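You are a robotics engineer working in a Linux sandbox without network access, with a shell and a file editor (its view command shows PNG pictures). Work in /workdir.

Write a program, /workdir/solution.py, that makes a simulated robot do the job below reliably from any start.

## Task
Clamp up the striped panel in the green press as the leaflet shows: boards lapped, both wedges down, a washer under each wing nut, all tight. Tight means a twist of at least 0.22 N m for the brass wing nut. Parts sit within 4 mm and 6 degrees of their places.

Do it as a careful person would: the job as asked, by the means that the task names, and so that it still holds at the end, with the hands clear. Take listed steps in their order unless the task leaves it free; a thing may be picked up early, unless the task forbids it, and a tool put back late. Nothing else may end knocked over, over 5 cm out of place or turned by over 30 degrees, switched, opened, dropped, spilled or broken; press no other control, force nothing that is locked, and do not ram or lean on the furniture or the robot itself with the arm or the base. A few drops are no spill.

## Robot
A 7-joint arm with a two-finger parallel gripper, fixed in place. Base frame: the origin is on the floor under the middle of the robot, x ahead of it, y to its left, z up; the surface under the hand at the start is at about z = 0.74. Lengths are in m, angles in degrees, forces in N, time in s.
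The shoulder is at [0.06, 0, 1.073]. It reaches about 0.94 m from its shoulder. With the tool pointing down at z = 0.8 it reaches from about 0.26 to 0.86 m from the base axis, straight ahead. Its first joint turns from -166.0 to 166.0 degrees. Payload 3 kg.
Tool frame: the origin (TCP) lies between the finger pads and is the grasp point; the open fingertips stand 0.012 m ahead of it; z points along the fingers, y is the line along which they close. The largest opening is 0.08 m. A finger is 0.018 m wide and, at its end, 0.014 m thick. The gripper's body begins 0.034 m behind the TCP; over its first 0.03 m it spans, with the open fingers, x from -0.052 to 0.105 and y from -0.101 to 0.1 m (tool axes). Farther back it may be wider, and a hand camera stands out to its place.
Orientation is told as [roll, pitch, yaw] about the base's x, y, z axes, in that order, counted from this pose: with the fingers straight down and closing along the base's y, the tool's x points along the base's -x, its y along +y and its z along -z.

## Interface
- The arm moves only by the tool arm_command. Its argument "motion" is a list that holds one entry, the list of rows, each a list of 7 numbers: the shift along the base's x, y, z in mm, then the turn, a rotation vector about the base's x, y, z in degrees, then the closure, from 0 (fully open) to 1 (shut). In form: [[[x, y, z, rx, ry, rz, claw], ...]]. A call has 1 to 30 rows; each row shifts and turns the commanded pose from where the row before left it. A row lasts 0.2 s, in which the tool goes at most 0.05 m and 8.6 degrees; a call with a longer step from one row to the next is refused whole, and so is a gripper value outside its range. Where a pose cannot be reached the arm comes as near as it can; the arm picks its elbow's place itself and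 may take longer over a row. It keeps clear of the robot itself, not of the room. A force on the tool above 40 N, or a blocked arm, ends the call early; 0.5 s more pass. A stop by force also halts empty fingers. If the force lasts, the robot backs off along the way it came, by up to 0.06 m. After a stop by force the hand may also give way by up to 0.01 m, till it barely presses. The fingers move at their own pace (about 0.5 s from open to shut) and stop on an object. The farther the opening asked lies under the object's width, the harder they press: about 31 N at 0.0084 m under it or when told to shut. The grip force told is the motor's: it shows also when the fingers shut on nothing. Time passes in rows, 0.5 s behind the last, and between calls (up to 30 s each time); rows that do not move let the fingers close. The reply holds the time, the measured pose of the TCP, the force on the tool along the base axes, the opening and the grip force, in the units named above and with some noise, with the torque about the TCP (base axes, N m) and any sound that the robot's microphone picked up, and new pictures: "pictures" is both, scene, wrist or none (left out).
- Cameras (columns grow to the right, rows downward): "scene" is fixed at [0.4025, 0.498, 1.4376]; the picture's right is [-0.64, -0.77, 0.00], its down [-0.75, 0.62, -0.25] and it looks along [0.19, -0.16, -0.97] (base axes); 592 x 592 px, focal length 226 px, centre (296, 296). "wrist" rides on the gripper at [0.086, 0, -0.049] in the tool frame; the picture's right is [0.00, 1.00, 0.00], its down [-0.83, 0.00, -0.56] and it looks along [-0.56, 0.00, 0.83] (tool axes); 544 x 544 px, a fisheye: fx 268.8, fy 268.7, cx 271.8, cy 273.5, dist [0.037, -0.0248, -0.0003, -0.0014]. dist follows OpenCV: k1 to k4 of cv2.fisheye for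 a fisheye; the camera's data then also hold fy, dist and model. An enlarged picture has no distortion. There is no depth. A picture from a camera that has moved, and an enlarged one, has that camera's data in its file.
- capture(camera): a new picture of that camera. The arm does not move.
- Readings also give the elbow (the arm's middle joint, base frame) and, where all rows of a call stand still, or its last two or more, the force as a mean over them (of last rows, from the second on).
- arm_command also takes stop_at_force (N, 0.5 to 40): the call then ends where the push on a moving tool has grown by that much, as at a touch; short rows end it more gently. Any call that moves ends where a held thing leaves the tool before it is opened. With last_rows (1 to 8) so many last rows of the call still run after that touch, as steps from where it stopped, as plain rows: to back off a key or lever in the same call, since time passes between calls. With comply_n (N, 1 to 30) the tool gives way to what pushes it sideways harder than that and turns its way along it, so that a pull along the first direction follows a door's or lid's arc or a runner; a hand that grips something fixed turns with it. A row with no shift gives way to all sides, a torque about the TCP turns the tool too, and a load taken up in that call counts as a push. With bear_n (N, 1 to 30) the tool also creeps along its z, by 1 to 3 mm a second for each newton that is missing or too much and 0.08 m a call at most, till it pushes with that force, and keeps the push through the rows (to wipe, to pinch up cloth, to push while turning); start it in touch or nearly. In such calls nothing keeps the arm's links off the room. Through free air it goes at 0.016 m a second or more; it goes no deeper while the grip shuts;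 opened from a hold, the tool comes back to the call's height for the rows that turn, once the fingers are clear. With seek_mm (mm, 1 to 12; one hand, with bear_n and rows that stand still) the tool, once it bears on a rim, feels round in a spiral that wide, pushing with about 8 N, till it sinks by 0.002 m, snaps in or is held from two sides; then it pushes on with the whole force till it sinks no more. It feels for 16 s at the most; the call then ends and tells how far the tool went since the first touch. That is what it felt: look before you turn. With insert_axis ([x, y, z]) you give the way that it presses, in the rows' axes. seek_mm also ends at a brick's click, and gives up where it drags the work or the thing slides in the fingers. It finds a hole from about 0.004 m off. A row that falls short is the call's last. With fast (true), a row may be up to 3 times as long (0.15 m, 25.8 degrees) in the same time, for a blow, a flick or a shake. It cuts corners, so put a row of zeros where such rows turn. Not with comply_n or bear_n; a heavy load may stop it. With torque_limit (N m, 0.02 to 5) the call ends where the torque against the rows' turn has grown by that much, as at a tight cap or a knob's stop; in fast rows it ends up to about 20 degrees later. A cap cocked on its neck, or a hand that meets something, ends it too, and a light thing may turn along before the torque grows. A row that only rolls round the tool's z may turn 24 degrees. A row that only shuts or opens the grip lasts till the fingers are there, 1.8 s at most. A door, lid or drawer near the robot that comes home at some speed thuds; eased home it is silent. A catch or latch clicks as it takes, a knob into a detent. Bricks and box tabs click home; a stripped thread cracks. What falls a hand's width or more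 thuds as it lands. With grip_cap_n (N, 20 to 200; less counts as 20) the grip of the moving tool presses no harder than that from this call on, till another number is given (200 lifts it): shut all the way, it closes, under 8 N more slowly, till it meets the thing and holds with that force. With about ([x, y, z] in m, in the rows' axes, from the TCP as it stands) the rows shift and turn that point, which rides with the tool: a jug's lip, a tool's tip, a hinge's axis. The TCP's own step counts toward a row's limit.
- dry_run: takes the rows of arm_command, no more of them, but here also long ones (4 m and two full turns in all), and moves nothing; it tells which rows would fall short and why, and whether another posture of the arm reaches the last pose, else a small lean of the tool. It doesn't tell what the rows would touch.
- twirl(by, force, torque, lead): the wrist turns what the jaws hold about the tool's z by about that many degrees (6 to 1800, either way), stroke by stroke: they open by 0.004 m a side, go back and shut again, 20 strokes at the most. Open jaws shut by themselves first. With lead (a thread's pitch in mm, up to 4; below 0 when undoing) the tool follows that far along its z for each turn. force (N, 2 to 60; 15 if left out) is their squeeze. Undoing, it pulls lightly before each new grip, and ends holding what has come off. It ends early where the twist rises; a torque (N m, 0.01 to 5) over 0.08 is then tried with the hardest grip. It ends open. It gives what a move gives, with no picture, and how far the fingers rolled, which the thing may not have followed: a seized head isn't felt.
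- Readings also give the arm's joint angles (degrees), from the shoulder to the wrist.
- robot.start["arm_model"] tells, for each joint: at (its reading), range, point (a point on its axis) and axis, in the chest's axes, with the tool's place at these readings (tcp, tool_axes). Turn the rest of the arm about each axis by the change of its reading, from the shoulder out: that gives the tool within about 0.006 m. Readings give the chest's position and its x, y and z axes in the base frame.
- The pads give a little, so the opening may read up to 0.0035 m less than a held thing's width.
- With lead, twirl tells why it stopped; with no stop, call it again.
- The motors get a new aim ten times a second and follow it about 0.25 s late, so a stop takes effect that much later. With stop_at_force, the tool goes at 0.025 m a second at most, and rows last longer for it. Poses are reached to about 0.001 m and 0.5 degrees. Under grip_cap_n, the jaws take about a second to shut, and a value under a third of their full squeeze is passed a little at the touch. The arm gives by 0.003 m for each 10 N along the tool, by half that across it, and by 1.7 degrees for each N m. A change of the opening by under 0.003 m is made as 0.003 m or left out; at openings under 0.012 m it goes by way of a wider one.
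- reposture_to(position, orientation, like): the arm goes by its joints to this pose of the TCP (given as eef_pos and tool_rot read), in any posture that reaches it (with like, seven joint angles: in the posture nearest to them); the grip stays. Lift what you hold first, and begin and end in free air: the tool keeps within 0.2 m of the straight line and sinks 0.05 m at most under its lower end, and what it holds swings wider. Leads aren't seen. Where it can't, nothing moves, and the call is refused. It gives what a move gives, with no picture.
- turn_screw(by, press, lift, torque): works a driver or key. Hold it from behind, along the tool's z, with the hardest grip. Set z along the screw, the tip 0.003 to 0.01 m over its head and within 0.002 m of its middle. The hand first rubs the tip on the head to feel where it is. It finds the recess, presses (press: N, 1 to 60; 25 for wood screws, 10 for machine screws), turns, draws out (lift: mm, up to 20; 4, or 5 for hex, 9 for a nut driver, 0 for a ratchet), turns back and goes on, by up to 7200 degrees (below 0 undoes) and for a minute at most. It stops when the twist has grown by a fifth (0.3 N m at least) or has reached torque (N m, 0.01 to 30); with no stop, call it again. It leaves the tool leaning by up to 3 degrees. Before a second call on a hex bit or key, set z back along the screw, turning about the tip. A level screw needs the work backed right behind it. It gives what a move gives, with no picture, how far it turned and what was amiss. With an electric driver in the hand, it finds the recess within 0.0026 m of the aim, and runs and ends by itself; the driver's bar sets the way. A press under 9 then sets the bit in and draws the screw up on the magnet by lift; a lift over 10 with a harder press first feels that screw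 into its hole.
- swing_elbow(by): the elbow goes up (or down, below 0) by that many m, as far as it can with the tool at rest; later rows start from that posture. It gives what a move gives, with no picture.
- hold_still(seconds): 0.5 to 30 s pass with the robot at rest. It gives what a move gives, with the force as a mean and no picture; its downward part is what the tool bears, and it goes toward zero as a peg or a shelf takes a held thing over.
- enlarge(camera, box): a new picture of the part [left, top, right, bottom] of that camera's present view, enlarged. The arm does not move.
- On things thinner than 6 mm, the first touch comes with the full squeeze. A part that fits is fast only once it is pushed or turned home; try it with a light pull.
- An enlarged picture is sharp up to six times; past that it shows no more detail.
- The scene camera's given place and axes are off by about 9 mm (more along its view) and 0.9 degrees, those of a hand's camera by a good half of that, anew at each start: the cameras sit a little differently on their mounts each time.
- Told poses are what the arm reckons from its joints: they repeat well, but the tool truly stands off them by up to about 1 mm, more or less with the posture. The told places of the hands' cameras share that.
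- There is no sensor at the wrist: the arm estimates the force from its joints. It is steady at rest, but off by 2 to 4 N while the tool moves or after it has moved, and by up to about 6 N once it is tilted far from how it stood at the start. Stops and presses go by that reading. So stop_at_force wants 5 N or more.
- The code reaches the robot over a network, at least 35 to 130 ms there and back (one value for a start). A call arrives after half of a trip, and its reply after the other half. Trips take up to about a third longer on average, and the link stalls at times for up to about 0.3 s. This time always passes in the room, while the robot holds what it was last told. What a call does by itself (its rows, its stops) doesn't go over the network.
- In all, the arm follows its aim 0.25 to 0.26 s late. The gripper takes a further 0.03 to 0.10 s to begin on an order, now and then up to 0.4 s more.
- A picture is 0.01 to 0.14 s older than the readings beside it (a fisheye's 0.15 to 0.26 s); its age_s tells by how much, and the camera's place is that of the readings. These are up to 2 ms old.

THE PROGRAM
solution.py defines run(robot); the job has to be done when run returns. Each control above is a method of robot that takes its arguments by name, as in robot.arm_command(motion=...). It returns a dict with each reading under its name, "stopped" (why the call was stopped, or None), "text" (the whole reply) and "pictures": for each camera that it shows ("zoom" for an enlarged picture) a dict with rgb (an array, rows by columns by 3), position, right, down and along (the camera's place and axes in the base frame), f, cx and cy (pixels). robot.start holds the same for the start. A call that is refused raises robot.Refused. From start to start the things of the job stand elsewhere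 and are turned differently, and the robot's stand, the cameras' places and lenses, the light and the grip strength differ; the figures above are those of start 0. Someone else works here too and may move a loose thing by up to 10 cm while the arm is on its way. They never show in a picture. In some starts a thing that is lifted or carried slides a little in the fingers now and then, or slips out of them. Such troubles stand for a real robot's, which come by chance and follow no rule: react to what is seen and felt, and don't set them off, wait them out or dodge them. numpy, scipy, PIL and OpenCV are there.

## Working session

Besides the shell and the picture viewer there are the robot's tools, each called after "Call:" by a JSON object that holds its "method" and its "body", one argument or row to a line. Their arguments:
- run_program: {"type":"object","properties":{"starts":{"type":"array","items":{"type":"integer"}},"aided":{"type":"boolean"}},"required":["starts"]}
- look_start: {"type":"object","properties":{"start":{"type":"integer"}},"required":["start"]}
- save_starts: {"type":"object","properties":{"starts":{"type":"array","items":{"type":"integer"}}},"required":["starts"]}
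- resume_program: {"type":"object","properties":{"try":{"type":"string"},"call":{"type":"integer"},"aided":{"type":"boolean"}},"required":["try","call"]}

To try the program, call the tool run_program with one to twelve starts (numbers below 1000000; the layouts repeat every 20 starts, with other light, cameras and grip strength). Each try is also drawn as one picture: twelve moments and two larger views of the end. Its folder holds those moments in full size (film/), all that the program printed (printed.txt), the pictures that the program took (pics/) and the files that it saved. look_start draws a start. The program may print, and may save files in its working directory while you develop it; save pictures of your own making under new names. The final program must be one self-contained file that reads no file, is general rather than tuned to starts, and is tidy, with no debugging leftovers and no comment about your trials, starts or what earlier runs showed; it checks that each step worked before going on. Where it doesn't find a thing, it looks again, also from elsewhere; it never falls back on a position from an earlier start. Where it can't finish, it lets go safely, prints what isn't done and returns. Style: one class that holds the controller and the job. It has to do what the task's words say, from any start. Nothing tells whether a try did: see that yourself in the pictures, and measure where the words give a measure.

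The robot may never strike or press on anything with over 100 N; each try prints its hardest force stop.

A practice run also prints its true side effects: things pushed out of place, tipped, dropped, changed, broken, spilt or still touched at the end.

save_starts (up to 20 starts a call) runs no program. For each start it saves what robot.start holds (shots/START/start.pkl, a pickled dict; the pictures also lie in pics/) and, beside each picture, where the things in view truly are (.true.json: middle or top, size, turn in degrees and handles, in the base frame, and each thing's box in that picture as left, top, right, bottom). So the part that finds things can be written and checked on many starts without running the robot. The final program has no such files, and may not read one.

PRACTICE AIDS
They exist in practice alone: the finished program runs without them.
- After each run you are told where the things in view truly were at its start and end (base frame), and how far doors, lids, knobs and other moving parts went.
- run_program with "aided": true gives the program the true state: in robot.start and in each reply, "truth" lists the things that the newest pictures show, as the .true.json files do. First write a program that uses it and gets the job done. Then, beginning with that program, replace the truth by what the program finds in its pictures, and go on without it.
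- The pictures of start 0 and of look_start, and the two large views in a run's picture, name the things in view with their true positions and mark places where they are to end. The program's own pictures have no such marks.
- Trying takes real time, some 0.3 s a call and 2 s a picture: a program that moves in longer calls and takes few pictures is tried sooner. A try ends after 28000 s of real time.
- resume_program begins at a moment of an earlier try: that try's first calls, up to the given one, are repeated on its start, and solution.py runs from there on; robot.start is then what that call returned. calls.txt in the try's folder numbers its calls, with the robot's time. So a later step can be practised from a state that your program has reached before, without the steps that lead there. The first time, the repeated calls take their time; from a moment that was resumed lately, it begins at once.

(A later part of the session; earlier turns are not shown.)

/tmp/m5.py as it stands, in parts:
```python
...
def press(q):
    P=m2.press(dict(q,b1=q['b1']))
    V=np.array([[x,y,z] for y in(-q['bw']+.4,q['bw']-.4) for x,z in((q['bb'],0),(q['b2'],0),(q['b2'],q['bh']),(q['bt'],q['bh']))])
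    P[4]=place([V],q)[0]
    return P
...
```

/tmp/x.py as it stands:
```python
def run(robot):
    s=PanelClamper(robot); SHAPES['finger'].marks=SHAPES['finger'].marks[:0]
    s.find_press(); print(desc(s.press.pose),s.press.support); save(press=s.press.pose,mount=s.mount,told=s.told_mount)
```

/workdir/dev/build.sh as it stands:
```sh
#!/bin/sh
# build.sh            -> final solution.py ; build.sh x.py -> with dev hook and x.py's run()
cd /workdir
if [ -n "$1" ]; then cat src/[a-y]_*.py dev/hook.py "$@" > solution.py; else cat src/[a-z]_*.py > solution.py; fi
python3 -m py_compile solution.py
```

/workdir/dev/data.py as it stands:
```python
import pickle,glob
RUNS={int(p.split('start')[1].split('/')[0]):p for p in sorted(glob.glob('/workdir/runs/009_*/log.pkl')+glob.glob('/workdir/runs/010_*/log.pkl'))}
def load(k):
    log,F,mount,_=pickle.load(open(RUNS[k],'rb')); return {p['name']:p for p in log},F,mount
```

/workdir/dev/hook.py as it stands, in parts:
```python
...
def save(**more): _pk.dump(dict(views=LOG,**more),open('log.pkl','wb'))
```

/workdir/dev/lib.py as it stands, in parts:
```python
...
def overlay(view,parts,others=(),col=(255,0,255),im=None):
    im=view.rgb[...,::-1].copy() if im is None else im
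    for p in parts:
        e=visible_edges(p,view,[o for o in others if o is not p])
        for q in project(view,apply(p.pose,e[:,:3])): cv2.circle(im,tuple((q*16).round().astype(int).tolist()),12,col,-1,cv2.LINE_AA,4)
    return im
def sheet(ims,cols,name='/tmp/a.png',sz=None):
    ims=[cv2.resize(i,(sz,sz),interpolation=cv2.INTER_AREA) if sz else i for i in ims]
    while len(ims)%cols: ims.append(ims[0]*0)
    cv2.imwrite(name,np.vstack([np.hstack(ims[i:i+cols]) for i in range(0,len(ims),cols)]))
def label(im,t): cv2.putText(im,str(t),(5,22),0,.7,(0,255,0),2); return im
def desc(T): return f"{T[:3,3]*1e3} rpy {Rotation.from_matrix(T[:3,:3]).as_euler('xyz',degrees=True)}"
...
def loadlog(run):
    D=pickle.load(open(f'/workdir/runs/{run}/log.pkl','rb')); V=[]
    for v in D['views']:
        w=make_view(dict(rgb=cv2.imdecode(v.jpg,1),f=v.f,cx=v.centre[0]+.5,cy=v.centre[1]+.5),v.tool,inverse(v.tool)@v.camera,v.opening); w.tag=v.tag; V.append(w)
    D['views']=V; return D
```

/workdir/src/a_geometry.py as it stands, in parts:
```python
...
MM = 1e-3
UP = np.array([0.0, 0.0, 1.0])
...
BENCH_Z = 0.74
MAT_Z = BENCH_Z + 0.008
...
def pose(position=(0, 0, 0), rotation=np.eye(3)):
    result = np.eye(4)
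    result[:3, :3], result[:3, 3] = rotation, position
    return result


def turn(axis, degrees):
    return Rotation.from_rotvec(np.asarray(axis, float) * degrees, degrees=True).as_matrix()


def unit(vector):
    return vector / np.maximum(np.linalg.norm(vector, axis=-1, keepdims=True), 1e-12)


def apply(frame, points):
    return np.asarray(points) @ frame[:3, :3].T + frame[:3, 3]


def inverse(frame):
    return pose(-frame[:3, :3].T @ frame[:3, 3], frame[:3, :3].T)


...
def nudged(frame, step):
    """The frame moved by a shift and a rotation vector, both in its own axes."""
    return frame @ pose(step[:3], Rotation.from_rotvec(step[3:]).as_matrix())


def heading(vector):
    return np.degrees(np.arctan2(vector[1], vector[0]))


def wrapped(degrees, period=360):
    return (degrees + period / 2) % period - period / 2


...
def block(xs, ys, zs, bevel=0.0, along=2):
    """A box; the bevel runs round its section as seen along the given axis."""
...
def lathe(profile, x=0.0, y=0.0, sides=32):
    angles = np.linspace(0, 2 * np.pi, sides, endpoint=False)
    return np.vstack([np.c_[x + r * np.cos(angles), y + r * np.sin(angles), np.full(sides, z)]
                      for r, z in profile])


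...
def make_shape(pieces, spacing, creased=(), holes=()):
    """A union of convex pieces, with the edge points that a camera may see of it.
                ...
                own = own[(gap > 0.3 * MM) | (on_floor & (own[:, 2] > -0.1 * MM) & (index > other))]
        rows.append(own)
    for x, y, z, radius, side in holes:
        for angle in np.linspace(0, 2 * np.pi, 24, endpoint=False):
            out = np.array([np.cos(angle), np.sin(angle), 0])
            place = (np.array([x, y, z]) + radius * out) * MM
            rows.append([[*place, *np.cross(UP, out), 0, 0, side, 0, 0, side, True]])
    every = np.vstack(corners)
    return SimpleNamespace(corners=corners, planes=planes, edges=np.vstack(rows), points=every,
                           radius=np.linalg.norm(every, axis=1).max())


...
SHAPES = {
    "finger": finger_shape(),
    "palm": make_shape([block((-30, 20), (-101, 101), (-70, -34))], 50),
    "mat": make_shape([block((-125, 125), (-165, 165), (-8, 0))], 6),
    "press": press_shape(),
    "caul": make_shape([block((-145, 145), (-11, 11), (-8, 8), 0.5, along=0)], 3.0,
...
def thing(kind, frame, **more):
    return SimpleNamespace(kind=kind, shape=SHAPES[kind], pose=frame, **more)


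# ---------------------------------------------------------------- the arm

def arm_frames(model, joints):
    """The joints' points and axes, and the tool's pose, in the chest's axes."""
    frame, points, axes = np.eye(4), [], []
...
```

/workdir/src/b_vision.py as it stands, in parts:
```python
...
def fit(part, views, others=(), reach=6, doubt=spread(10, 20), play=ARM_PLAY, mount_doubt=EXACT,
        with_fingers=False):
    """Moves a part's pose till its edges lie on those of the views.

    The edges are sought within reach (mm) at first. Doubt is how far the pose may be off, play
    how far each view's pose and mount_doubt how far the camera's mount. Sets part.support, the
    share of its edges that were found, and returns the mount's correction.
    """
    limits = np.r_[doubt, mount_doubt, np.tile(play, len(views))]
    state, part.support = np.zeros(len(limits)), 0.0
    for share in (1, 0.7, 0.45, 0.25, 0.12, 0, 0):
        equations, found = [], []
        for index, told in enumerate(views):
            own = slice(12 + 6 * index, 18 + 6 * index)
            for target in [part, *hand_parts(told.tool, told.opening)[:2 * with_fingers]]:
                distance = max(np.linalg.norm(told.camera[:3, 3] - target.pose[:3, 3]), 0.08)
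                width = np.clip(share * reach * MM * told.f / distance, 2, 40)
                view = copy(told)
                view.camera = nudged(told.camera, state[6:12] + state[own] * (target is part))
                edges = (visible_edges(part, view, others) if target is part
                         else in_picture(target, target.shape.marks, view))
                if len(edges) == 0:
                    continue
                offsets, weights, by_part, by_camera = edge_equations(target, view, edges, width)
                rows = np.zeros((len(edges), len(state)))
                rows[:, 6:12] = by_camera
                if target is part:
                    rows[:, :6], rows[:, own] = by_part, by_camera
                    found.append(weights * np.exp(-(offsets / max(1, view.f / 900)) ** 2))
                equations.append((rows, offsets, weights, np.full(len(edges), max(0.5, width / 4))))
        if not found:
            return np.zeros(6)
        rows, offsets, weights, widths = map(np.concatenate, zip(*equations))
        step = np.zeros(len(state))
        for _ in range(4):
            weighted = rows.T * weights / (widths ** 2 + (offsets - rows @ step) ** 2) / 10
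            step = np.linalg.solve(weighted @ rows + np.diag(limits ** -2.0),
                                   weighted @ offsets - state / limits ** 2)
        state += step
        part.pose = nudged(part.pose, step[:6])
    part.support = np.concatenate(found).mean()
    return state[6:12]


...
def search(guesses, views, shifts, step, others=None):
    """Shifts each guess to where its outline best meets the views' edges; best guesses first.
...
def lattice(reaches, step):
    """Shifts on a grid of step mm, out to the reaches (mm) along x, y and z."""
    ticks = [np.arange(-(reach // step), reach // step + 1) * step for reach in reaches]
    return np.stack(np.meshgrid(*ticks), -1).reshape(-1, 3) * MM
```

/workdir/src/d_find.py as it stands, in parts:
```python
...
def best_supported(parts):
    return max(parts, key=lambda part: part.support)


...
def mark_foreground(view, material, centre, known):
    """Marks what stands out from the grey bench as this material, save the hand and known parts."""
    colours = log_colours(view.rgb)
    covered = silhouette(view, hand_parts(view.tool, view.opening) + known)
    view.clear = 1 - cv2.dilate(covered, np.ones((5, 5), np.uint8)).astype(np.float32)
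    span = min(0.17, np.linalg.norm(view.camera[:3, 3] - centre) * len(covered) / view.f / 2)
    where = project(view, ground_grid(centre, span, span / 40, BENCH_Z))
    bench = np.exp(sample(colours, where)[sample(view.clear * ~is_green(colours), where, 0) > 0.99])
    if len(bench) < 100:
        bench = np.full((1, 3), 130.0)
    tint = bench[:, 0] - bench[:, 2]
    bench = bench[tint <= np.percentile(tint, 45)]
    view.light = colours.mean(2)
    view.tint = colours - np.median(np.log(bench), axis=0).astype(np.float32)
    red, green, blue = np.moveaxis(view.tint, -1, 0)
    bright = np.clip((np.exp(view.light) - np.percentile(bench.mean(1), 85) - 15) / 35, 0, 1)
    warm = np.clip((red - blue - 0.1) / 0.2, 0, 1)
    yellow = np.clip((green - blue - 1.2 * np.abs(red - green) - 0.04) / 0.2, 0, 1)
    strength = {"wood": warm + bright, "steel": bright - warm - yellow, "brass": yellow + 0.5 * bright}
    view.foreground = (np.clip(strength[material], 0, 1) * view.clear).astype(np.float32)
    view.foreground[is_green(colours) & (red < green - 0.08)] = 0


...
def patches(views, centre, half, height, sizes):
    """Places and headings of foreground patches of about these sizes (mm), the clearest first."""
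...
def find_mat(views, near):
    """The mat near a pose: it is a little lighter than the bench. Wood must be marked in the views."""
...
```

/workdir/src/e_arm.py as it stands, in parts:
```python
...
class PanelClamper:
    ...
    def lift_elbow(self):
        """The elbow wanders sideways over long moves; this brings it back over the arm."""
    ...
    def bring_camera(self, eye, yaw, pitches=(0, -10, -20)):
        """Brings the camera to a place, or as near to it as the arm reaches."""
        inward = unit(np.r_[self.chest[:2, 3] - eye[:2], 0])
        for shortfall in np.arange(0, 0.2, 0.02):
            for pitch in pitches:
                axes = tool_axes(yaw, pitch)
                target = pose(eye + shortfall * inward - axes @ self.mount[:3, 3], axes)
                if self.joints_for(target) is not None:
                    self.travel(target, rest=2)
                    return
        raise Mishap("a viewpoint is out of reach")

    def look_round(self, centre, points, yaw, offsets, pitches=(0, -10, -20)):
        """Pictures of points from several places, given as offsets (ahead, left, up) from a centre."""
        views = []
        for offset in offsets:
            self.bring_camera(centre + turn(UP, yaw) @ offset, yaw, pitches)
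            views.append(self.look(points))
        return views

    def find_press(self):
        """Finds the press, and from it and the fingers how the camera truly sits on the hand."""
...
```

View /tmp/a.png

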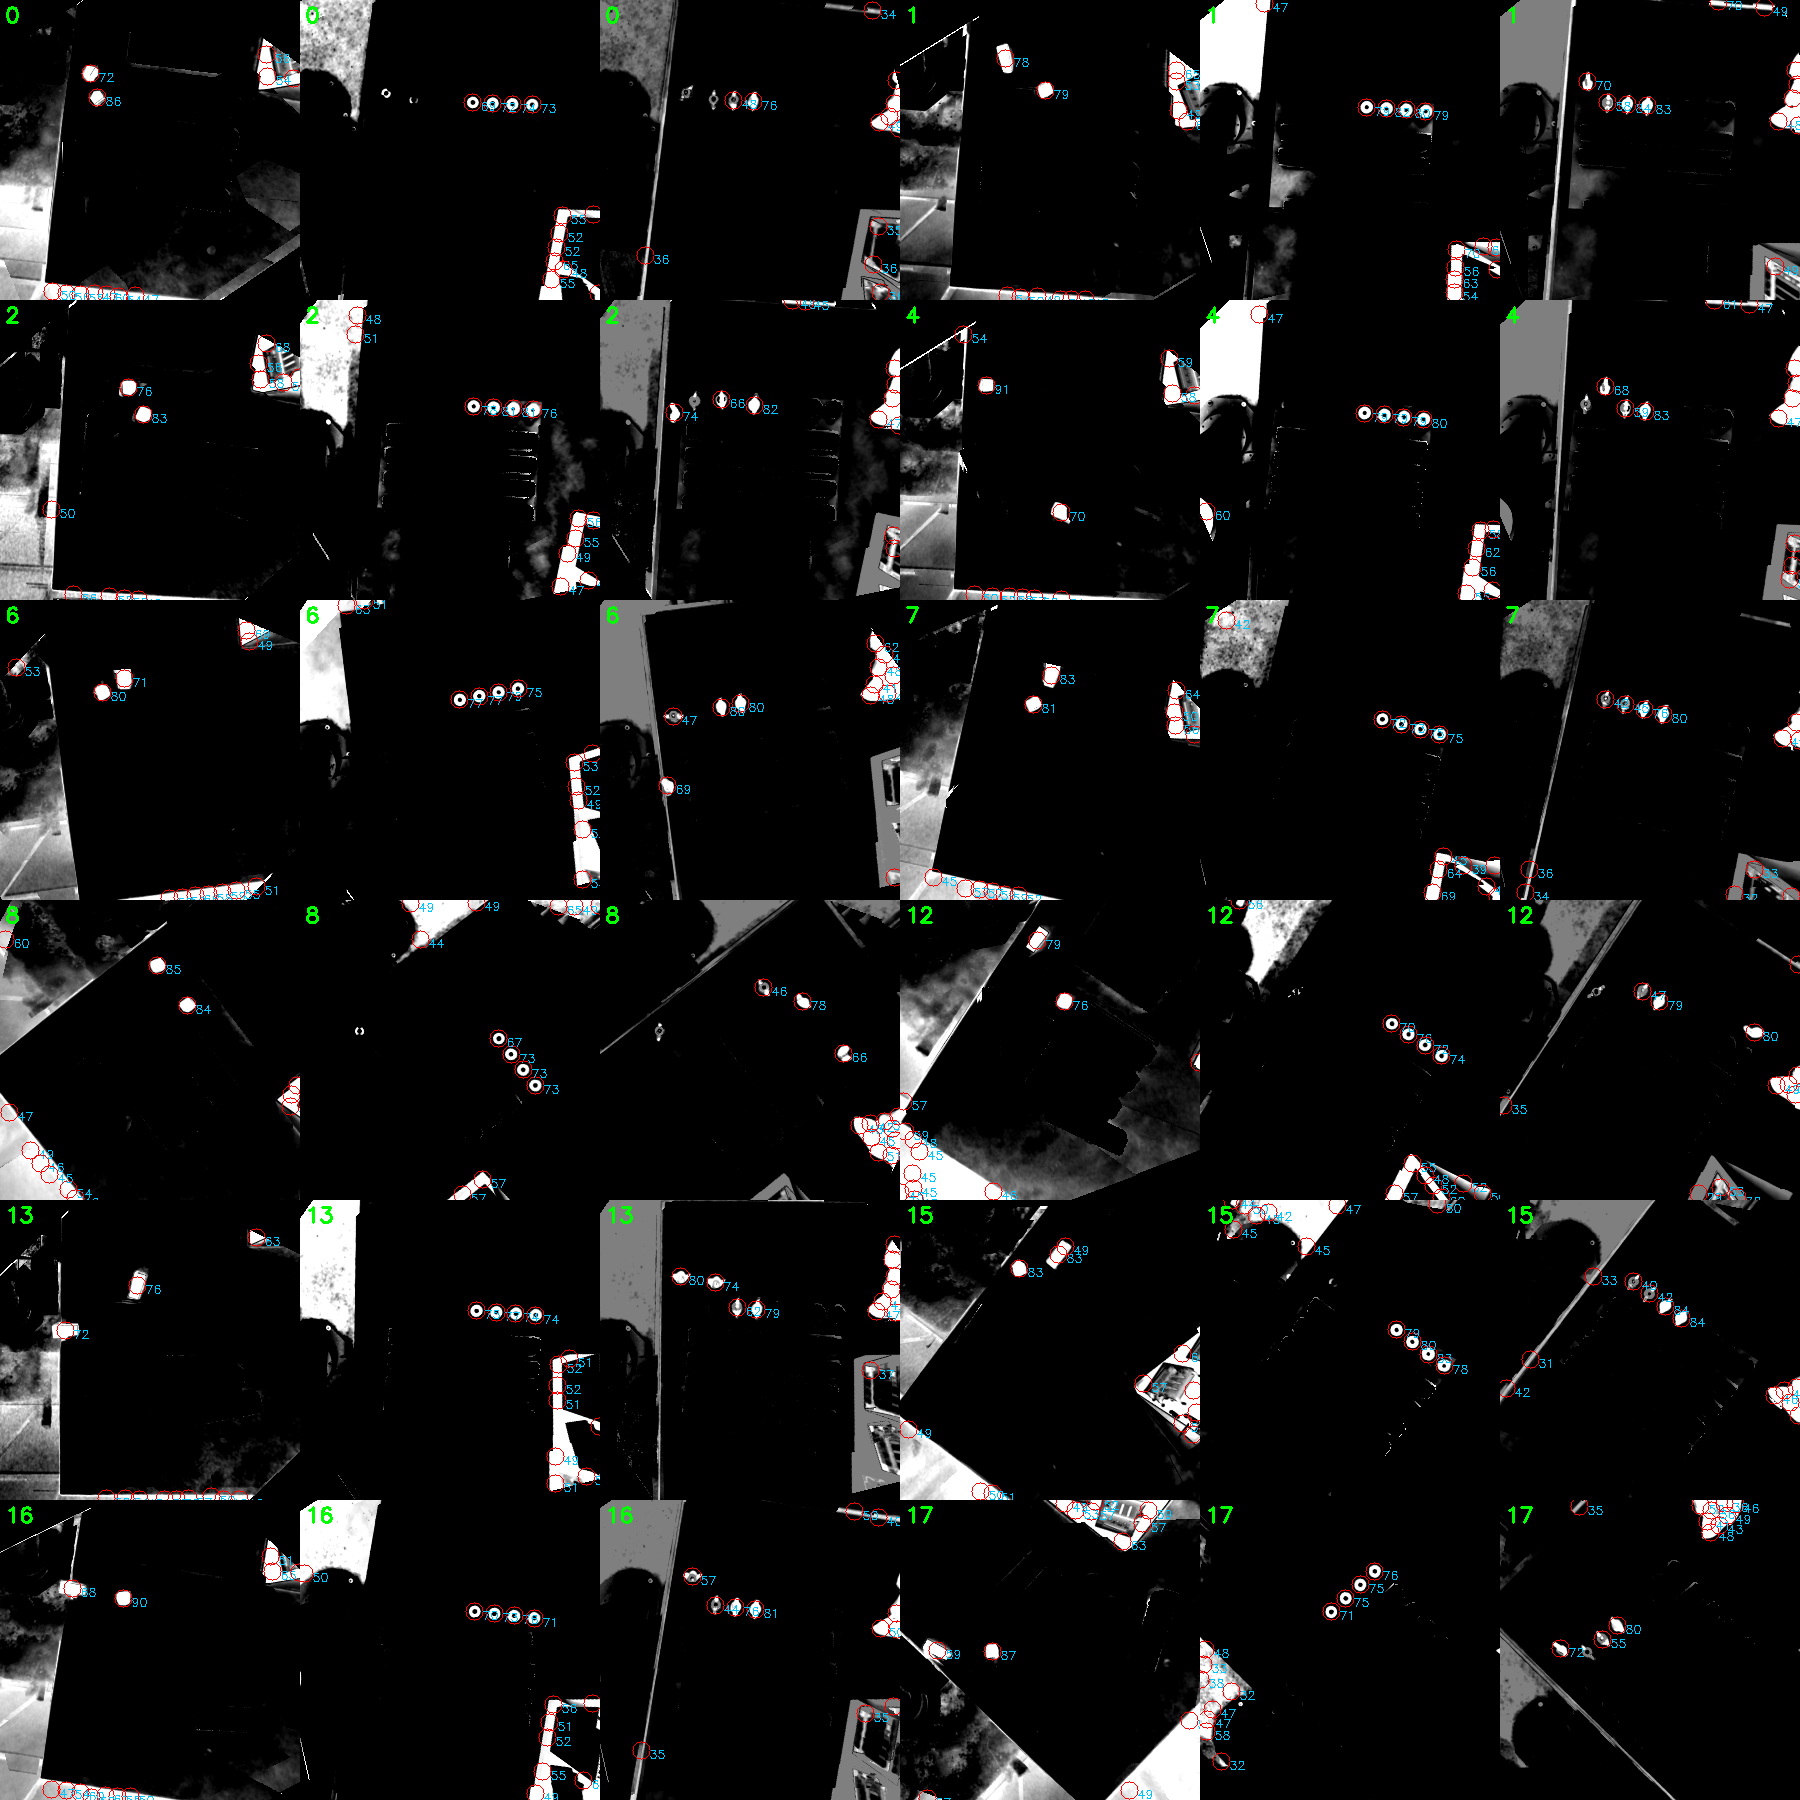

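```bash
cd /workdir; python3 - <<'E'
p='/workdir/src/d_find.py'; s=open(p).read()
s=s.replace('''    strength = {"wood": warm + bright, "steel": bright - warm - yellow, "brass": yellow + 0.5 * bright}
''','''    glare = np.clip((np.exp(view.light) - 205) / 25, 0, 1)
    strength = {"wood": warm + bright, "steel": bright - warm - yellow,
                "brass": yellow + (bright + glare) / 2}
''')
s+='''

def spins(axis, angles):
    return [turn(axis, angle) for angle in angles]


def all_attitudes(step, period):
    """Rotations about step degrees apart, for a shape that repeats after period degrees round its z."""
    attitudes = []
    for tilt in np.arange(0, 181, step):
        count = max(1, round(360 * np.sin(np.radians(tilt)) / step))
        attitudes += [turn(UP, way) @ turn((1, 0, 0), tilt) @ turn(UP, roll)
                      for way in np.arange(count) * 360 / count for roll in np.arange(0, period, step)]
    return attitudes


def long_attitudes(rolls, pitches):
    """Attitudes of a bar that lies about along x."""
    return [turn(UP, yaw) @ turn((0, 1, 0), pitch) @ turn((1, 0, 0), roll)
            for yaw in (-2, 0, 2) for pitch in pitches for roll in rolls]


def family(kinds, count, material, sizes, height, attitudes, look_alikes=(np.eye(3),)):
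    return SimpleNamespace(**locals())


# Sizes are those of a part's patch from above, at its height over the bench (mm). Attitudes are
# tried in sets, the likeliest first. Look-alikes are turns after which a part looks much the same.
FAMILIES = {
    "caul": family(["caul"], 4, "wood", [(290, 22)], 18,
                   [long_attitudes([0], [0]), long_attitudes(range(-75, 91, 15), range(-6, 7, 2))]),
    "board": family(["lapped board", "first board", "last board"], 6, "wood", [(160, 34)], 18,
                    [[attitude @ turn(UP, 90) for attitude in long_attitudes(*ranges)]
                     for ranges in (([0], [0]), (range(-40, 41, 10), range(-8, 9, 4)))],
                    spins(UP, (0, 180))),
    "wedge": family(["wedge"], 2, "wood", [(48, 22), (22, 22)], 23,
                    [spins(UP, range(0, 90, 10))
                     + [spin @ turn((0, 1, 0), 90) for spin in spins(UP, range(0, 180, 10))],
                     [attitude for attitude in all_attitudes(15, 90) if attitude[2, 2] > -0.1]],
                    [spin @ end for spin in spins(UP, (0, 90)) for end in spins((1, 0, 0), (0, 180))]),
    "washer": family(["washer"], 4, "steel", [(22, 22)], 19,
                     [[np.eye(3)], [attitude for attitude in all_attitudes(15, 1) if attitude[2, 2] > 0.4]]),
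    "nut": family(["nut"], 4, "brass", [(34, 14), (20, 20)], 15,
                  [spins(UP, range(0, 180, 10))
                   + [spin @ turn((1, 0, 0), 120) for spin in spins(UP, range(0, 360, 10))],
                   all_attitudes(20, 180)]),
}


def resting(kind, position, attitude, level):
    """A part over a position, its lowest point on a level."""
    depth = (SHAPES[kind].points @ attitude[2]).min()
    return thing(kind, pose((*position[:2], level - depth), attitude))


def identify(group, rough, levels, views, others):
    """The part of a family that close views show near a rough pose, resting on one of the levels."""
    step, fitted = 3, []
    shifts = np.vstack([lattice((12, 12, 0), step) + UP * (level - levels[0]) for level in levels])
    for attitudes in group.attitudes:
        guesses = [resting(group.kinds[0], rough[:3, 3], rough[:3, :3] @ attitude, levels[0])
                   for attitude in attitudes]
        leaders = []
        for guess in search(guesses, views, shifts, step):
            if len(leaders) < 3 and all(np.trace(guess.pose[:3, :3].T @ other.pose[:3, :3]) < 2.98
                                        for other in leaders):
                leaders.append(guess)
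        for guess in leaders:
            fit(guess, views, others, reach=4)
        lead = best_supported(leaders)
        variants = [thing(kind, lead.pose @ pose(rotation=twist))
                    for kind in group.kinds for twist in group.look_alikes]
        for variant in variants:
            fit(variant, views, others, reach=3)
        fitted += variants
        if best_supported(fitted).support > 0.75:
            break
    part = best_supported(fitted)
    part.rivals = fitted
    return part
'''
open(p,'w').write(s)

p='/workdir/src/b_vision.py'; s=open(p).read()
s=s.replace('''        with_fingers=False):
    """Moves a part's pose till its edges lie on those of the views.

    The edges are sought within reach (mm) at first. Doubt is how far the pose may be off, play
    how far each view's pose and mount_doubt how far the camera's mount. Sets part.support, the
    share of its edges that were found, and returns the mount's correction.
    """''','''        with_fingers=False, axes=np.eye(3)):
    """Moves a part's pose till its edges lie on those of the views.

    The edges are sought within reach (mm) at first. Doubt is how far the pose may be off in the
    given axes, play how far each view's pose and mount_doubt how far the camera's mount. Sets
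    part.support, the share of its edges that were found, and returns the mount's correction.
    """''')
s=s.replace('''        equations, found = [], []
''','''        equations, found = [], []
        to_own = np.kron(np.eye(2), part.pose[:3, :3].T @ axes)
''')
s=s.replace("rows[:, :6], rows[:, own] = by_part, by_camera","rows[:, :6], rows[:, own] = by_part @ to_own, by_camera")
s=s.replace("part.pose = nudged(part.pose, step[:6])","part.pose = nudged(part.pose, to_own @ step[:6])")
open(p,'w').write(s)

p='/workdir/src/a_geometry.py'; s=open(p).read()
s=s.replace('''    return SimpleNamespace(corners=corners, planes=planes, edges=np.vstack(rows), points=every,
                           radius=np.linalg.norm(every, axis=1).max())''','''    edges = np.vstack(rows)
    return SimpleNamespace(corners=corners, planes=planes, edges=edges, points=every,
                           skin=np.vstack([every, edges[:, :3]]),
                           boxes=[(piece.min(0), piece.max(0)) for piece in corners],
                           radius=np.linalg.norm(every, axis=1).max())''')
s=s.replace('''    "mat": make''','''    "body": make_shape([block((-32, 32), (-101, 101), (-130, -34)),
                        block((-54, -20), (-50, 50), (-130, -45)),
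                        block((30, 103), (-50, 50), (-130, -52))], 6),
    "mat": make''')
s=s.replace('''

# ---------------------------------------------------------------- the arm
''','''

def gap_between(first, second, most=0.02):
    """About how far two parts are apart, up to a most; below 0 where they overlap."""
    if np.linalg.norm(first.pose[:3, 3] - second.pose[:3, 3]) > first.shape.radius + second.shape.radius + most:
        return most
    for one, other in ((first, second), (second, first)):
        points = apply(inverse(other.pose) @ one.pose, one.shape.skin)
        least, greatest = points.min(0), points.max(0)
        for faces, (low, high) in zip(other.shape.planes, other.shape.boxes):
            if (least < high + most).all() and (greatest > low - most).all():
                beyond = np.maximum(low - points, points - high)
                near = beyond.max(1) < most
                if near.any():
                    outside = np.linalg.norm(np.maximum(beyond[near], 0), axis=1)
                    inside = (points[near] @ faces[:, :3].T + faces[:, 3]).max(1)
                    most = min(most, np.where(outside > 0, np.maximum(inside, outside), inside).min())
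                    if most <= 0:
                        return most
    return most


def lowest(part):
    return apply(part.pose, part.shape.points)[:, 2].min()


def height_under(position, parts):
    """The height of the highest surface of the bench or of these parts at a position."""
    height = BENCH_Z
    for part in parts:
        start = apply(inverse(part.pose), (*position[:2], 0))
        for faces in part.shape.planes:
            rise, room = faces[:, :3] @ part.pose[2, :3], -faces[:, 3] - faces[:, :3] @ start
            top = (room[rise > 0.01] / rise[rise > 0.01]).min()
            if (rise * top < room + 0.1 * MM).all():
                height = max(height, top)
    return height


# ---------------------------------------------------------------- the arm
''')
open(p,'w').write(s)

p='/workdir/src/e_arm.py'; s=open(p).read()
s=s.replace('''        inward = unit(np.r_[self.chest[:2, 3] - eye[:2], 0])
''','''        inward = np.r_[self.chest[:2, 3] - eye[:2], 0]
        inward = unit(inward) * np.sign(np.linalg.norm(inward) - 0.4)
''')
s+='''
    # ------------------------------------------------------------ taking stock

    @property
    def fixed(self):
        return [self.press, *self.placed]

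    def missing(self, name):
        group = FAMILIES[name]
        return group.count - sum(part.kind in group.kinds for part in self.loose + self.placed)

    def survey(self, centre):
        """Three pictures from high above a stretch of the bench."""
        rim = centre + lathe([(270, 0)]) * MM
        offsets = [(-0.08, 0, 0.37), (-0.11, 0.15, 0.34), (-0.11, -0.15, 0.34)]
        views = self.look_round(centre, rim, heading(centre), offsets, (10, 0, -10, -20))
        self.lift_elbow()
        return views

    def examine(self, name, rough):
        """Looks closely at a patch; the part of that family which lies there, or None."""
        group, centre = FAMILIES[name], rough[:3, 3]
        half = max(size[0] for size in group.sizes) / 2
        yaw = heading(centre)
        if half > 50:
            yaw += wrapped(heading(rough[:3, 0]) - yaw, 180)
        back, high = 0.1 + 0.7 * half * MM, 0.165 + 0.25 * half * MM
        points = apply(rough, block((-half - 22, half + 22), (-35, 35), (-15, 25)) * MM)
        offsets = [(-back, 0.08, high), (-0.02, 0, high + 0.02), (-back, -0.08, high)]
        views = self.look_round(centre, points, yaw, offsets)
        others = self.fixed + self.loose
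        for view in views:
            mark_foreground(view, group.material, centre, others)
        levels = {round(height_under(centre + offset, self.mats + self.fixed), 4)
                  for offset in lattice((20, 20, 0), 20)}
        levels = sorted(levels | {BENCH_Z, MAT_Z} | ({MAT_Z + 8 * MM} if name == "washer" else set()))
        self.note = dict(name=name, rough=rough, levels=levels, others=[(o.kind, o.pose) for o in others])
        part = identify(group, rough, levels, views, others)
        return part

    def take_stock(self):
        for side in (1, -1):
            centre = apply(self.press.pose, (side * 0.33, -0.03, MAT_Z - self.press.pose[2, 3]))
            self.tag = f"survey{side}"
            views = self.survey(centre)
            for view in views:
                mark_foreground(view, "wood", centre, self.fixed)
            self.mats.append(find_mat(views, pose(centre, turn(UP, heading(self.press.pose[:3, 0])))))
            for name, group in FAMILIES.items():
                if (name in ("board", "wedge")) != (side < 0):
                    continue
                for view in views:
                    mark_foreground(view, group.material, centre, self.fixed + self.loose)
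                for patch in patches(views, centre, 0.3, BENCH_Z + group.height * MM, group.sizes)[:group.count]:
                    self.tag = f"{name}{len(self.loose)}"
                    self.loose.append(self.examine(name, patch.pose))
                    self.loose[-1].score = patch.score
'''
open(p,'w').write(s)
E
cat > /tmp/r1.py <<'E'
def run(robot):
    s=PanelClamper(robot); s.tag='press'; s.find_press()
    print('press',desc(s.press.pose),s.press.support)
    s.tag='leaf'
    yaw=heading(s.press.pose[:3,1]); yaw=heading(s.press.pose[:3,3])+wrapped(yaw-heading(s.press.pose[:3,3]),180)
    F=pose(s.press.pose[:3,3],turn(UP,yaw-90))
    s.look_round(F[:3,3],apply(F,block((-330,330),(130,330),(-20,280))*MM),yaw,[(-.1,.12,.42),(-.1,-.12,.42)],(-10,-20,0))
    notes=[]
    ex=s.examine
    def examine(name,rough):
        t=_tm.process_time(); p=ex(name,rough); notes.append(dict(s.note,tag=s.tag,kind=p.kind,pose=p.pose,support=p.support))
        print(s.tag,p.kind,desc(p.pose),'sup %.2f'%p.support,[round(r.support,2) for r in p.rivals],'cpu %.1f'%(_tm.process_time()-t)); return p
    s.examine=examine
    try: s.take_stock()
    finally: save(notes=notes,press=s.press.pose,mount=s.mount,mats=[m.pose for m in s.mats])
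    print('time',s.reading['time_s'],_tm.process_time())
E
dev/build.sh /tmp/r1.py
```

```text
(no output)
```

Call:
{"method": "run_program", "body": {
  "starts": [0,6]
}}

```text
start 0: the program ran to its end; ended at 226 s after 149 calls; force stops 0; side effects: none; picture: runs/014_start0/film.png
truly, at the start (base frame, m): walnut edge board middle [0.543, 0.47, 0.755], turned -82.0 degrees; pale lapped board middle [0.517, 0.66, 0.755], turned -82.0 degrees; walnut lapped board middle [0.288, 0.632, 0.755], turned -1.0 degrees; pale lapped board middle [0.534, 0.534, 0.755], turned -82.0 degrees; walnut lapped board middle [0.525, 0.597, 0.755], turned -82.0 degrees; pale edge board middle [0.398, 0.583, 0.755], turned 8.0 degrees; beech wedge middle [0.335, 0.464, 0.774], turned -123.0 degrees; beech wedge middle [0.321, 0.414, 0.774], turned 31.0 degrees; oak caul middle [0.536, 0.021, 0.756], turned 2.0 degrees; thick washer middle [0.564, -0.184, 0.758], turned -88.0 degrees; oak caul middle [0.538, -0.027, 0.756], turned 2.0 degrees; thick washer middle [0.604, -0.182, 0.758], turned -88.0 degrees; oak caul middle [0.54, -0.075, 0.756], turned 2.0 degrees; thick washer middle [0.643, -0.18, 0.758], turned -88.0 degrees; oak caul middle [0.542, -0.123, 0.756], turned 2.0 degrees; thick washer middle [0.683, -0.179, 0.758], turned -88.0 degrees
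truly, at the end (base frame, m): walnut edge board middle [0.543, 0.47, 0.755], turned -82.0 degrees; pale lapped board middle [0.517, 0.66, 0.755], turned -82.0 degrees; walnut lapped board middle [0.288, 0.632, 0.755], turned -1.0 degrees; pale lapped board middle [0.534, 0.534, 0.755], turned -82.0 degrees; walnut lapped board middle [0.525, 0.597, 0.755], turned -82.0 degrees; pale edge board middle [0.398, 0.583, 0.755], turned 8.0 degrees; beech wedge middle [0.335, 0.464, 0.774], turned -123.0 degrees; beech wedge middle [0.321, 0.414, 0.774], turned 31.0 degrees; oak caul middle [0.536, 0.021, 0.756], turned 2.0 degrees; thick washer middle [0.564, -0.184, 0.758], turned -88.0 degrees; oak caul middle [0.538, -0.027, 0.756], turned 2.0 degrees; thick washer middle [0.604, -0.182, 0.758], turned -88.0 degrees; oak caul middle [0.54, -0.075, 0.756], turned 2.0 degrees; thick washer middle [0.643, -0.18, 0.758], turned -88.0 degrees; oak caul middle [0.542, -0.123, 0.756], turned 2.0 degrees; thick washer middle [0.683, -0.179, 0.758], turned -88.0 degrees
 86.22] sup 0.38 [np.float64(0.1), np.float64(0.38)] cpu 1.2
washer5 washer [ 681.88 -178.52  758.74] rpy [-0.07 -0.03 -1.15] sup 0.90 [np.float64(0.9)] cpu 0.6
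washer6 washer [ 602.9  -181.76  758.87] rpy [ 0.03 -0.09  0.  ] sup 0.90 [np.float64(0.9)] cpu 0.5
washer7 washer [ 642.46 -180.29  758.76] rpy [-0.01 -0.14 -1.6 ] sup 0.91 [np.float64(0.91)] cpu 0.5
nut8 nut [ 524.4  -185.34  753.23] rpy [-0.22 -0.03 92.47] sup 0.76 [np.float64(0.76)] cpu 1.1
nut9 nut [ 823.11 -258.31  757.94] rpy [-71.35 -58.78 -81.58] sup 0.18 [np.float64(0.1), np.float64(0.18)] cpu 5.5
nut10 nut [742.36 153.26 759.54] rpy [120.01  -0.21   7.89] sup 0.00 [np.float64(0.0), np.float64(0.0)] cpu 5.2
nut11 nut [763.19  53.75 771.86] rpy [-175.77  -58.58    6.59] sup 0.02 [np.float64(0.0), np.float64(0.02)] cpu 5.5
board12 lapped board [543.78 470.96 751.9 ] rpy [  0.12 -31.66  97.83] sup 0.74 [np.float64(0.5), np.float64(0.6), np.float64(0.44), np.float64(0.66), np.float64(0.67), np.float64(0.66), np.float64(0.74), np.float64(0.52), np.float64(0.71), np.float64(0.5), np.float64(0.66), np.float64(0.7)] cpu 2.8
board13 last board [525.52 597.01 753.43] rpy [ -0.01  -0.26 -82.15] sup 0.80 [np.float64(0.58), np.float64(0.6), np.float64(0.58), np.float64(0.77), np.float64(0.73), np.float64(0.8)] cpu 1.2
board14 last board [397.44 582.96 753.84] rpy [-0.08  0.39  7.93] sup 0.95 [np.float64(0.75), np.float64(0.68), np.float64(0.74), np.float64(0.71), np.float64(0.88), np.float64(0.95)] cpu 1.0
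board15 first board [533.86 533.38 754.61] rpy [  0.24 -25.58  97.83] sup 0.79 [np.float64(0.52), np.float64(0.57), np.float64(0.52), np.float64(0.65), np.float64(0.73), np.float64(0.68), np.float64(0.65), np.float64(0.54), np.float64(0.79), np.float64(0.76), np.float64(0.73), np.float64(0.59)] cpu 2.9
board16 last board [516.05 659.67 754.88] rpy [ -0.4    0.07 -81.99] sup 0.89 [np.float64(0.59), np.float64(0.74), np.float64(0.57), np.float64(0.89), np.float64(0.78), np.float64(0.89)] cpu 1.2
board17 last board [287.14 631.5  753.59] rpy [-0.06  0.47 -0.51] sup 0.86 [np.float64(0.58), np.float64(0.64), np.float64(0.7), np.float64(0.85), np.float64(0.78), np.float64(0.86)] cpu 1.2
wedge18 wedge [334.37 464.13 773.65] rpy [ 0.24  0.16 58.04] sup 0.80 [np.float64(0.8), np.float64(0.5), np.float64(0.41), np.float64(0.42)] cpu 1.3
wedge19 wedge [319.8  413.37 774.32] rpy [ 0.09  0.42 31.43] sup 0.88 [np.float64(0.88), np.float64(0.56), np.float64(0.39), np.float64(0.36)] cpu 1.3
time 225.7 42.364824443

start 6: the program ran to its end; ended at 207 s after 149 calls; force stops 0; side effects: none; picture: runs/014_start6/film.png
truly, at the start (base frame, m): walnut edge board middle [0.58, 0.294, 0.755], turned -97.0 degrees; pale lapped board middle [0.604, 0.485, 0.755], turned -97.0 degrees; walnut lapped board middle [0.4, 0.45, 0.755], turned -7.0 degrees; pale lapped board middle [0.588, 0.358, 0.755], turned -97.0 degrees; walnut lapped board middle [0.596, 0.421, 0.755], turned -97.0 degrees; pale edge board middle [0.456, 0.466, 0.755], turned 171.0 degrees; beech wedge middle [0.444, 0.257, 0.763], turned -95.0 degrees; beech wedge middle [0.401, 0.292, 0.774], turned -28.0 degrees; oak caul middle [0.452, -0.144, 0.756], turned -11.0 degrees; thick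 washer middle [0.433, -0.35, 0.758], turned -101.0 degrees; oak caul middle [0.443, -0.191, 0.756], turned -11.0 degrees; thick washer middle [0.472, -0.357, 0.758], turned -101.0 degrees; oak caul middle [0.434, -0.238, 0.756], turned -11.0 degrees; thick washer middle [0.511, -0.365, 0.758], turned -101.0 degrees; oak caul middle [0.425, -0.285, 0.756], turned -11.0 degrees; thick washer middle [0.549, -0.372, 0.758], turned -101.0 degrees
truly, at the end (base frame, m): walnut edge board middle [0.58, 0.294, 0.755], turned -97.0 degrees; pale lapped board middle [0.604, 0.485, 0.755], turned -97.0 degrees; walnut lapped board middle [0.4, 0.45, 0.755], turned -7.0 degrees; pale lapped board middle [0.588, 0.358, 0.755], turned -97.0 degrees; walnut lapped board middle [0.596, 0.421, 0.755], turned -97.0 degrees; pale edge board middle [0.456, 0.466, 0.755], turned 171.0 degrees; beech wedge middle [0.444, 0.257, 0.763], turned -95.0 degrees; beech wedge middle [0.401, 0.292, 0.774], turned -28.0 degrees; oak caul middle [0.452, -0.144, 0.756], turned -11.0 degrees; thick washer middle [0.433, -0.35, 0.758], turned -101.0 degrees; oak caul middle [0.443, -0.191, 0.756], turned -11.0 degrees; thick washer middle [0.472, -0.357, 0.758], turned -101.0 degrees; oak caul middle [0.434, -0.238, 0.756], turned -11.0 degrees; thick washer middle [0.511, -0.365, 0.758], turned -101.0 degrees; oak caul middle [0.425, -0.285, 0.756], turned -11.0 degrees; thick washer middle [0.549, -0.372, 0.758], turned -101.0 degrees
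.93 -144.    757.53] rpy [ -1.36   0.12 169.18] sup 0.85 [np.float64(0.85)] cpu 0.6
washer4 washer [ 548.86 -371.69  758.69] rpy [-0.07 -0.14 -0.35] sup 0.90 [np.float64(0.9)] cpu 0.5
washer5 washer [ 509.96 -364.34  758.69] rpy [-0.02 -0.15 -1.75] sup 0.91 [np.float64(0.91)] cpu 0.5
washer6 washer [ 471.23 -356.86  758.5 ] rpy [ 0.08 -0.18 -1.17] sup 0.91 [np.float64(0.91)] cpu 0.6
washer7 washer [ 432.42 -349.37  758.5 ] rpy [-0.03 -0.18  0.31] sup 0.91 [np.float64(0.91)] cpu 0.5
nut8 nut [ 355.22 -334.37  753.39] rpy [-0.27 -0.03 79.1 ] sup 0.80 [np.float64(0.8)] cpu 1.1
nut9 nut [ 393.97 -342.    753.26] rpy [-0.33 -0.01 79.2 ] sup 0.79 [np.float64(0.79)] cpu 1.1
nut10 nut [ 251.66 -176.15  750.65] rpy [ 123.51    0.7  -114.39] sup 0.71 [np.float64(0.71), np.float64(0.71)] cpu 5.8
nut11 nut [ 260.85 -316.1   753.51] rpy [ -0.13   0.09 179.73] sup 0.78 [np.float64(0.78)] cpu 1.2
board12 first board [579.9  294.26 754.4 ] rpy [ -0.18   0.1  -97.12] sup 0.88 [np.float64(0.65), np.float64(0.6), np.float64(0.88), np.float64(0.78), np.float64(0.88), np.float64(0.73)] cpu 1.0
board13 first board [595.75 421.46 754.62] rpy [ -0.35  -0.06 -97.17] sup 0.84 [np.float64(0.77), np.float64(0.56), np.float64(0.84), np.float64(0.6), np.float64(0.81), np.float64(0.74)] cpu 1.0
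board14 lapped board [455.61 471.79 754.85] rpy [  0.29  -6.46 171.31] sup 0.77 [np.float64(0.77), np.float64(0.58), np.float64(0.76), np.float64(0.55), np.float64(0.66), np.float64(0.66)] cpu 1.2
board15 last board [400.65 450.12 754.77] rpy [-0.36  0.51 -7.1 ] sup 0.87 [np.float64(0.58), np.float64(0.69), np.float64(0.6), np.float64(0.86), np.float64(0.77), np.float64(0.87)] cpu 1.2
board16 last board [587.86 358.03 754.05] rpy [ -0.05   0.03 -97.16] sup 0.93 [np.float64(0.83), np.float64(0.61), np.float64(0.87), np.float64(0.69), np.float64(0.93), np.float64(0.78)] cpu 0.9
board17 last board [710.4  681.07 738.92] rpy [  0.37  -8.62 -97.39] sup 0.65 [np.float64(0.39), np.float64(0.4), np.float64(0.01), np.float64(0.58), np.float64(0.65), np.float64(0.01), np.float64(0.39), np.float64(0.32), np.float64(0.4), np.float64(0.46), np.float64(0.4), np.float64(0.32)] cpu 4.0
wedge18 wedge [400.36 291.45 774.4 ] rpy [  0.2   -0.15 151.89] sup 0.91 [np.float64(0.91), np.float64(0.45), np.float64(0.36), np.float64(0.45)] cpu 1.4
wedge19 wedge [443.59 256.26 763.41] rpy [ -1.65  57.24 -96.74] sup 0.91 [np.float64(0.58), np.float64(0.91), np.float64(0.43), np.float64(0.52)] cpu 1.4
time 207.3 32.746509151
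```

```bash
cd /workdir; cut -c1-110 runs/014_start0/printed.txt | head -8; cut -c1-110 runs/014_start6/printed.txt | head -6; cat > /tmp/v3.py <<'E'
exec(open('/workdir/dev/lib.py').read())
D=loadlog(sys.argv[1]); ims=[]
for tag in sys.argv[2:]:
    n=[n for n in D['notes'] if n['tag']==tag]
    for v in [v for v in D['views'] if v.tag==tag]:
        ims.append(label(overlay(v,[thing(x['kind'],x['pose']) for x in n]),tag))
sheet(ims,3)
E
python3 /tmp/v3.py 014_start0 board12 board15 caul0
```

```text
press [509.44 243.77 759.36] rpy [ -0.08   0.04 -83.08] 0.8270766736641038
caul0 caul [539.4  -74.68 755.38] rpy [-0.24  0.17  2.42] sup 0.84 [np.float64(0.84)] cpu 0.5
caul1 caul [ 541.43 -122.71  755.43] rpy [-0.46  0.16  2.41] sup 0.84 [np.float64(0.84)] cpu 0.5
caul2 caul [537.4  -26.75 755.23] rpy [-0.39  0.12  2.41] sup 0.81 [np.float64(0.81)] cpu 0.6
caul3 caul [535.06  21.39 755.91] rpy [1.32 0.23 2.42] sup 0.85 [np.float64(0.85)] cpu 0.5
washer4 washer [805.56 188.95 761.03] rpy [55.44  3.41 86.22] sup 0.38 [np.float64(0.1), np.float64(0.38)] cpu
washer5 washer [ 681.88 -178.52  758.74] rpy [-0.07 -0.03 -1.15] sup 0.90 [np.float64(0.9)] cpu 0.6
washer6 washer [ 602.9  -181.76  758.87] rpy [ 0.03 -0.09  0.  ] sup 0.90 [np.float64(0.9)] cpu 0.5
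press [485.4   75.85 759.19] rpy [ -0.01   0.05 -97.15] 0.8622118233146406
caul0 caul [ 424.82 -284.79  755.86] rpy [  0.6   -0.13 169.15] sup 0.87 [np.float64(0.87)] cpu 0.5
caul1 caul [ 443.13 -190.65  755.62] rpy [  0.88  -0.12 169.15] sup 0.80 [np.float64(0.8)] cpu 0.6
caul2 caul [ 433.96 -237.72  755.92] rpy [  0.52  -0.13 169.14] sup 0.81 [np.float64(0.81)] cpu 0.6
caul3 caul [ 455.93 -144.    757.53] rpy [ -1.36   0.12 169.18] sup 0.85 [np.float64(0.85)] cpu 0.6
washer4 washer [ 548.86 -371.69  758.69] rpy [-0.07 -0.14 -0.35] sup 0.90 [np.float64(0.9)] cpu 0.5
```

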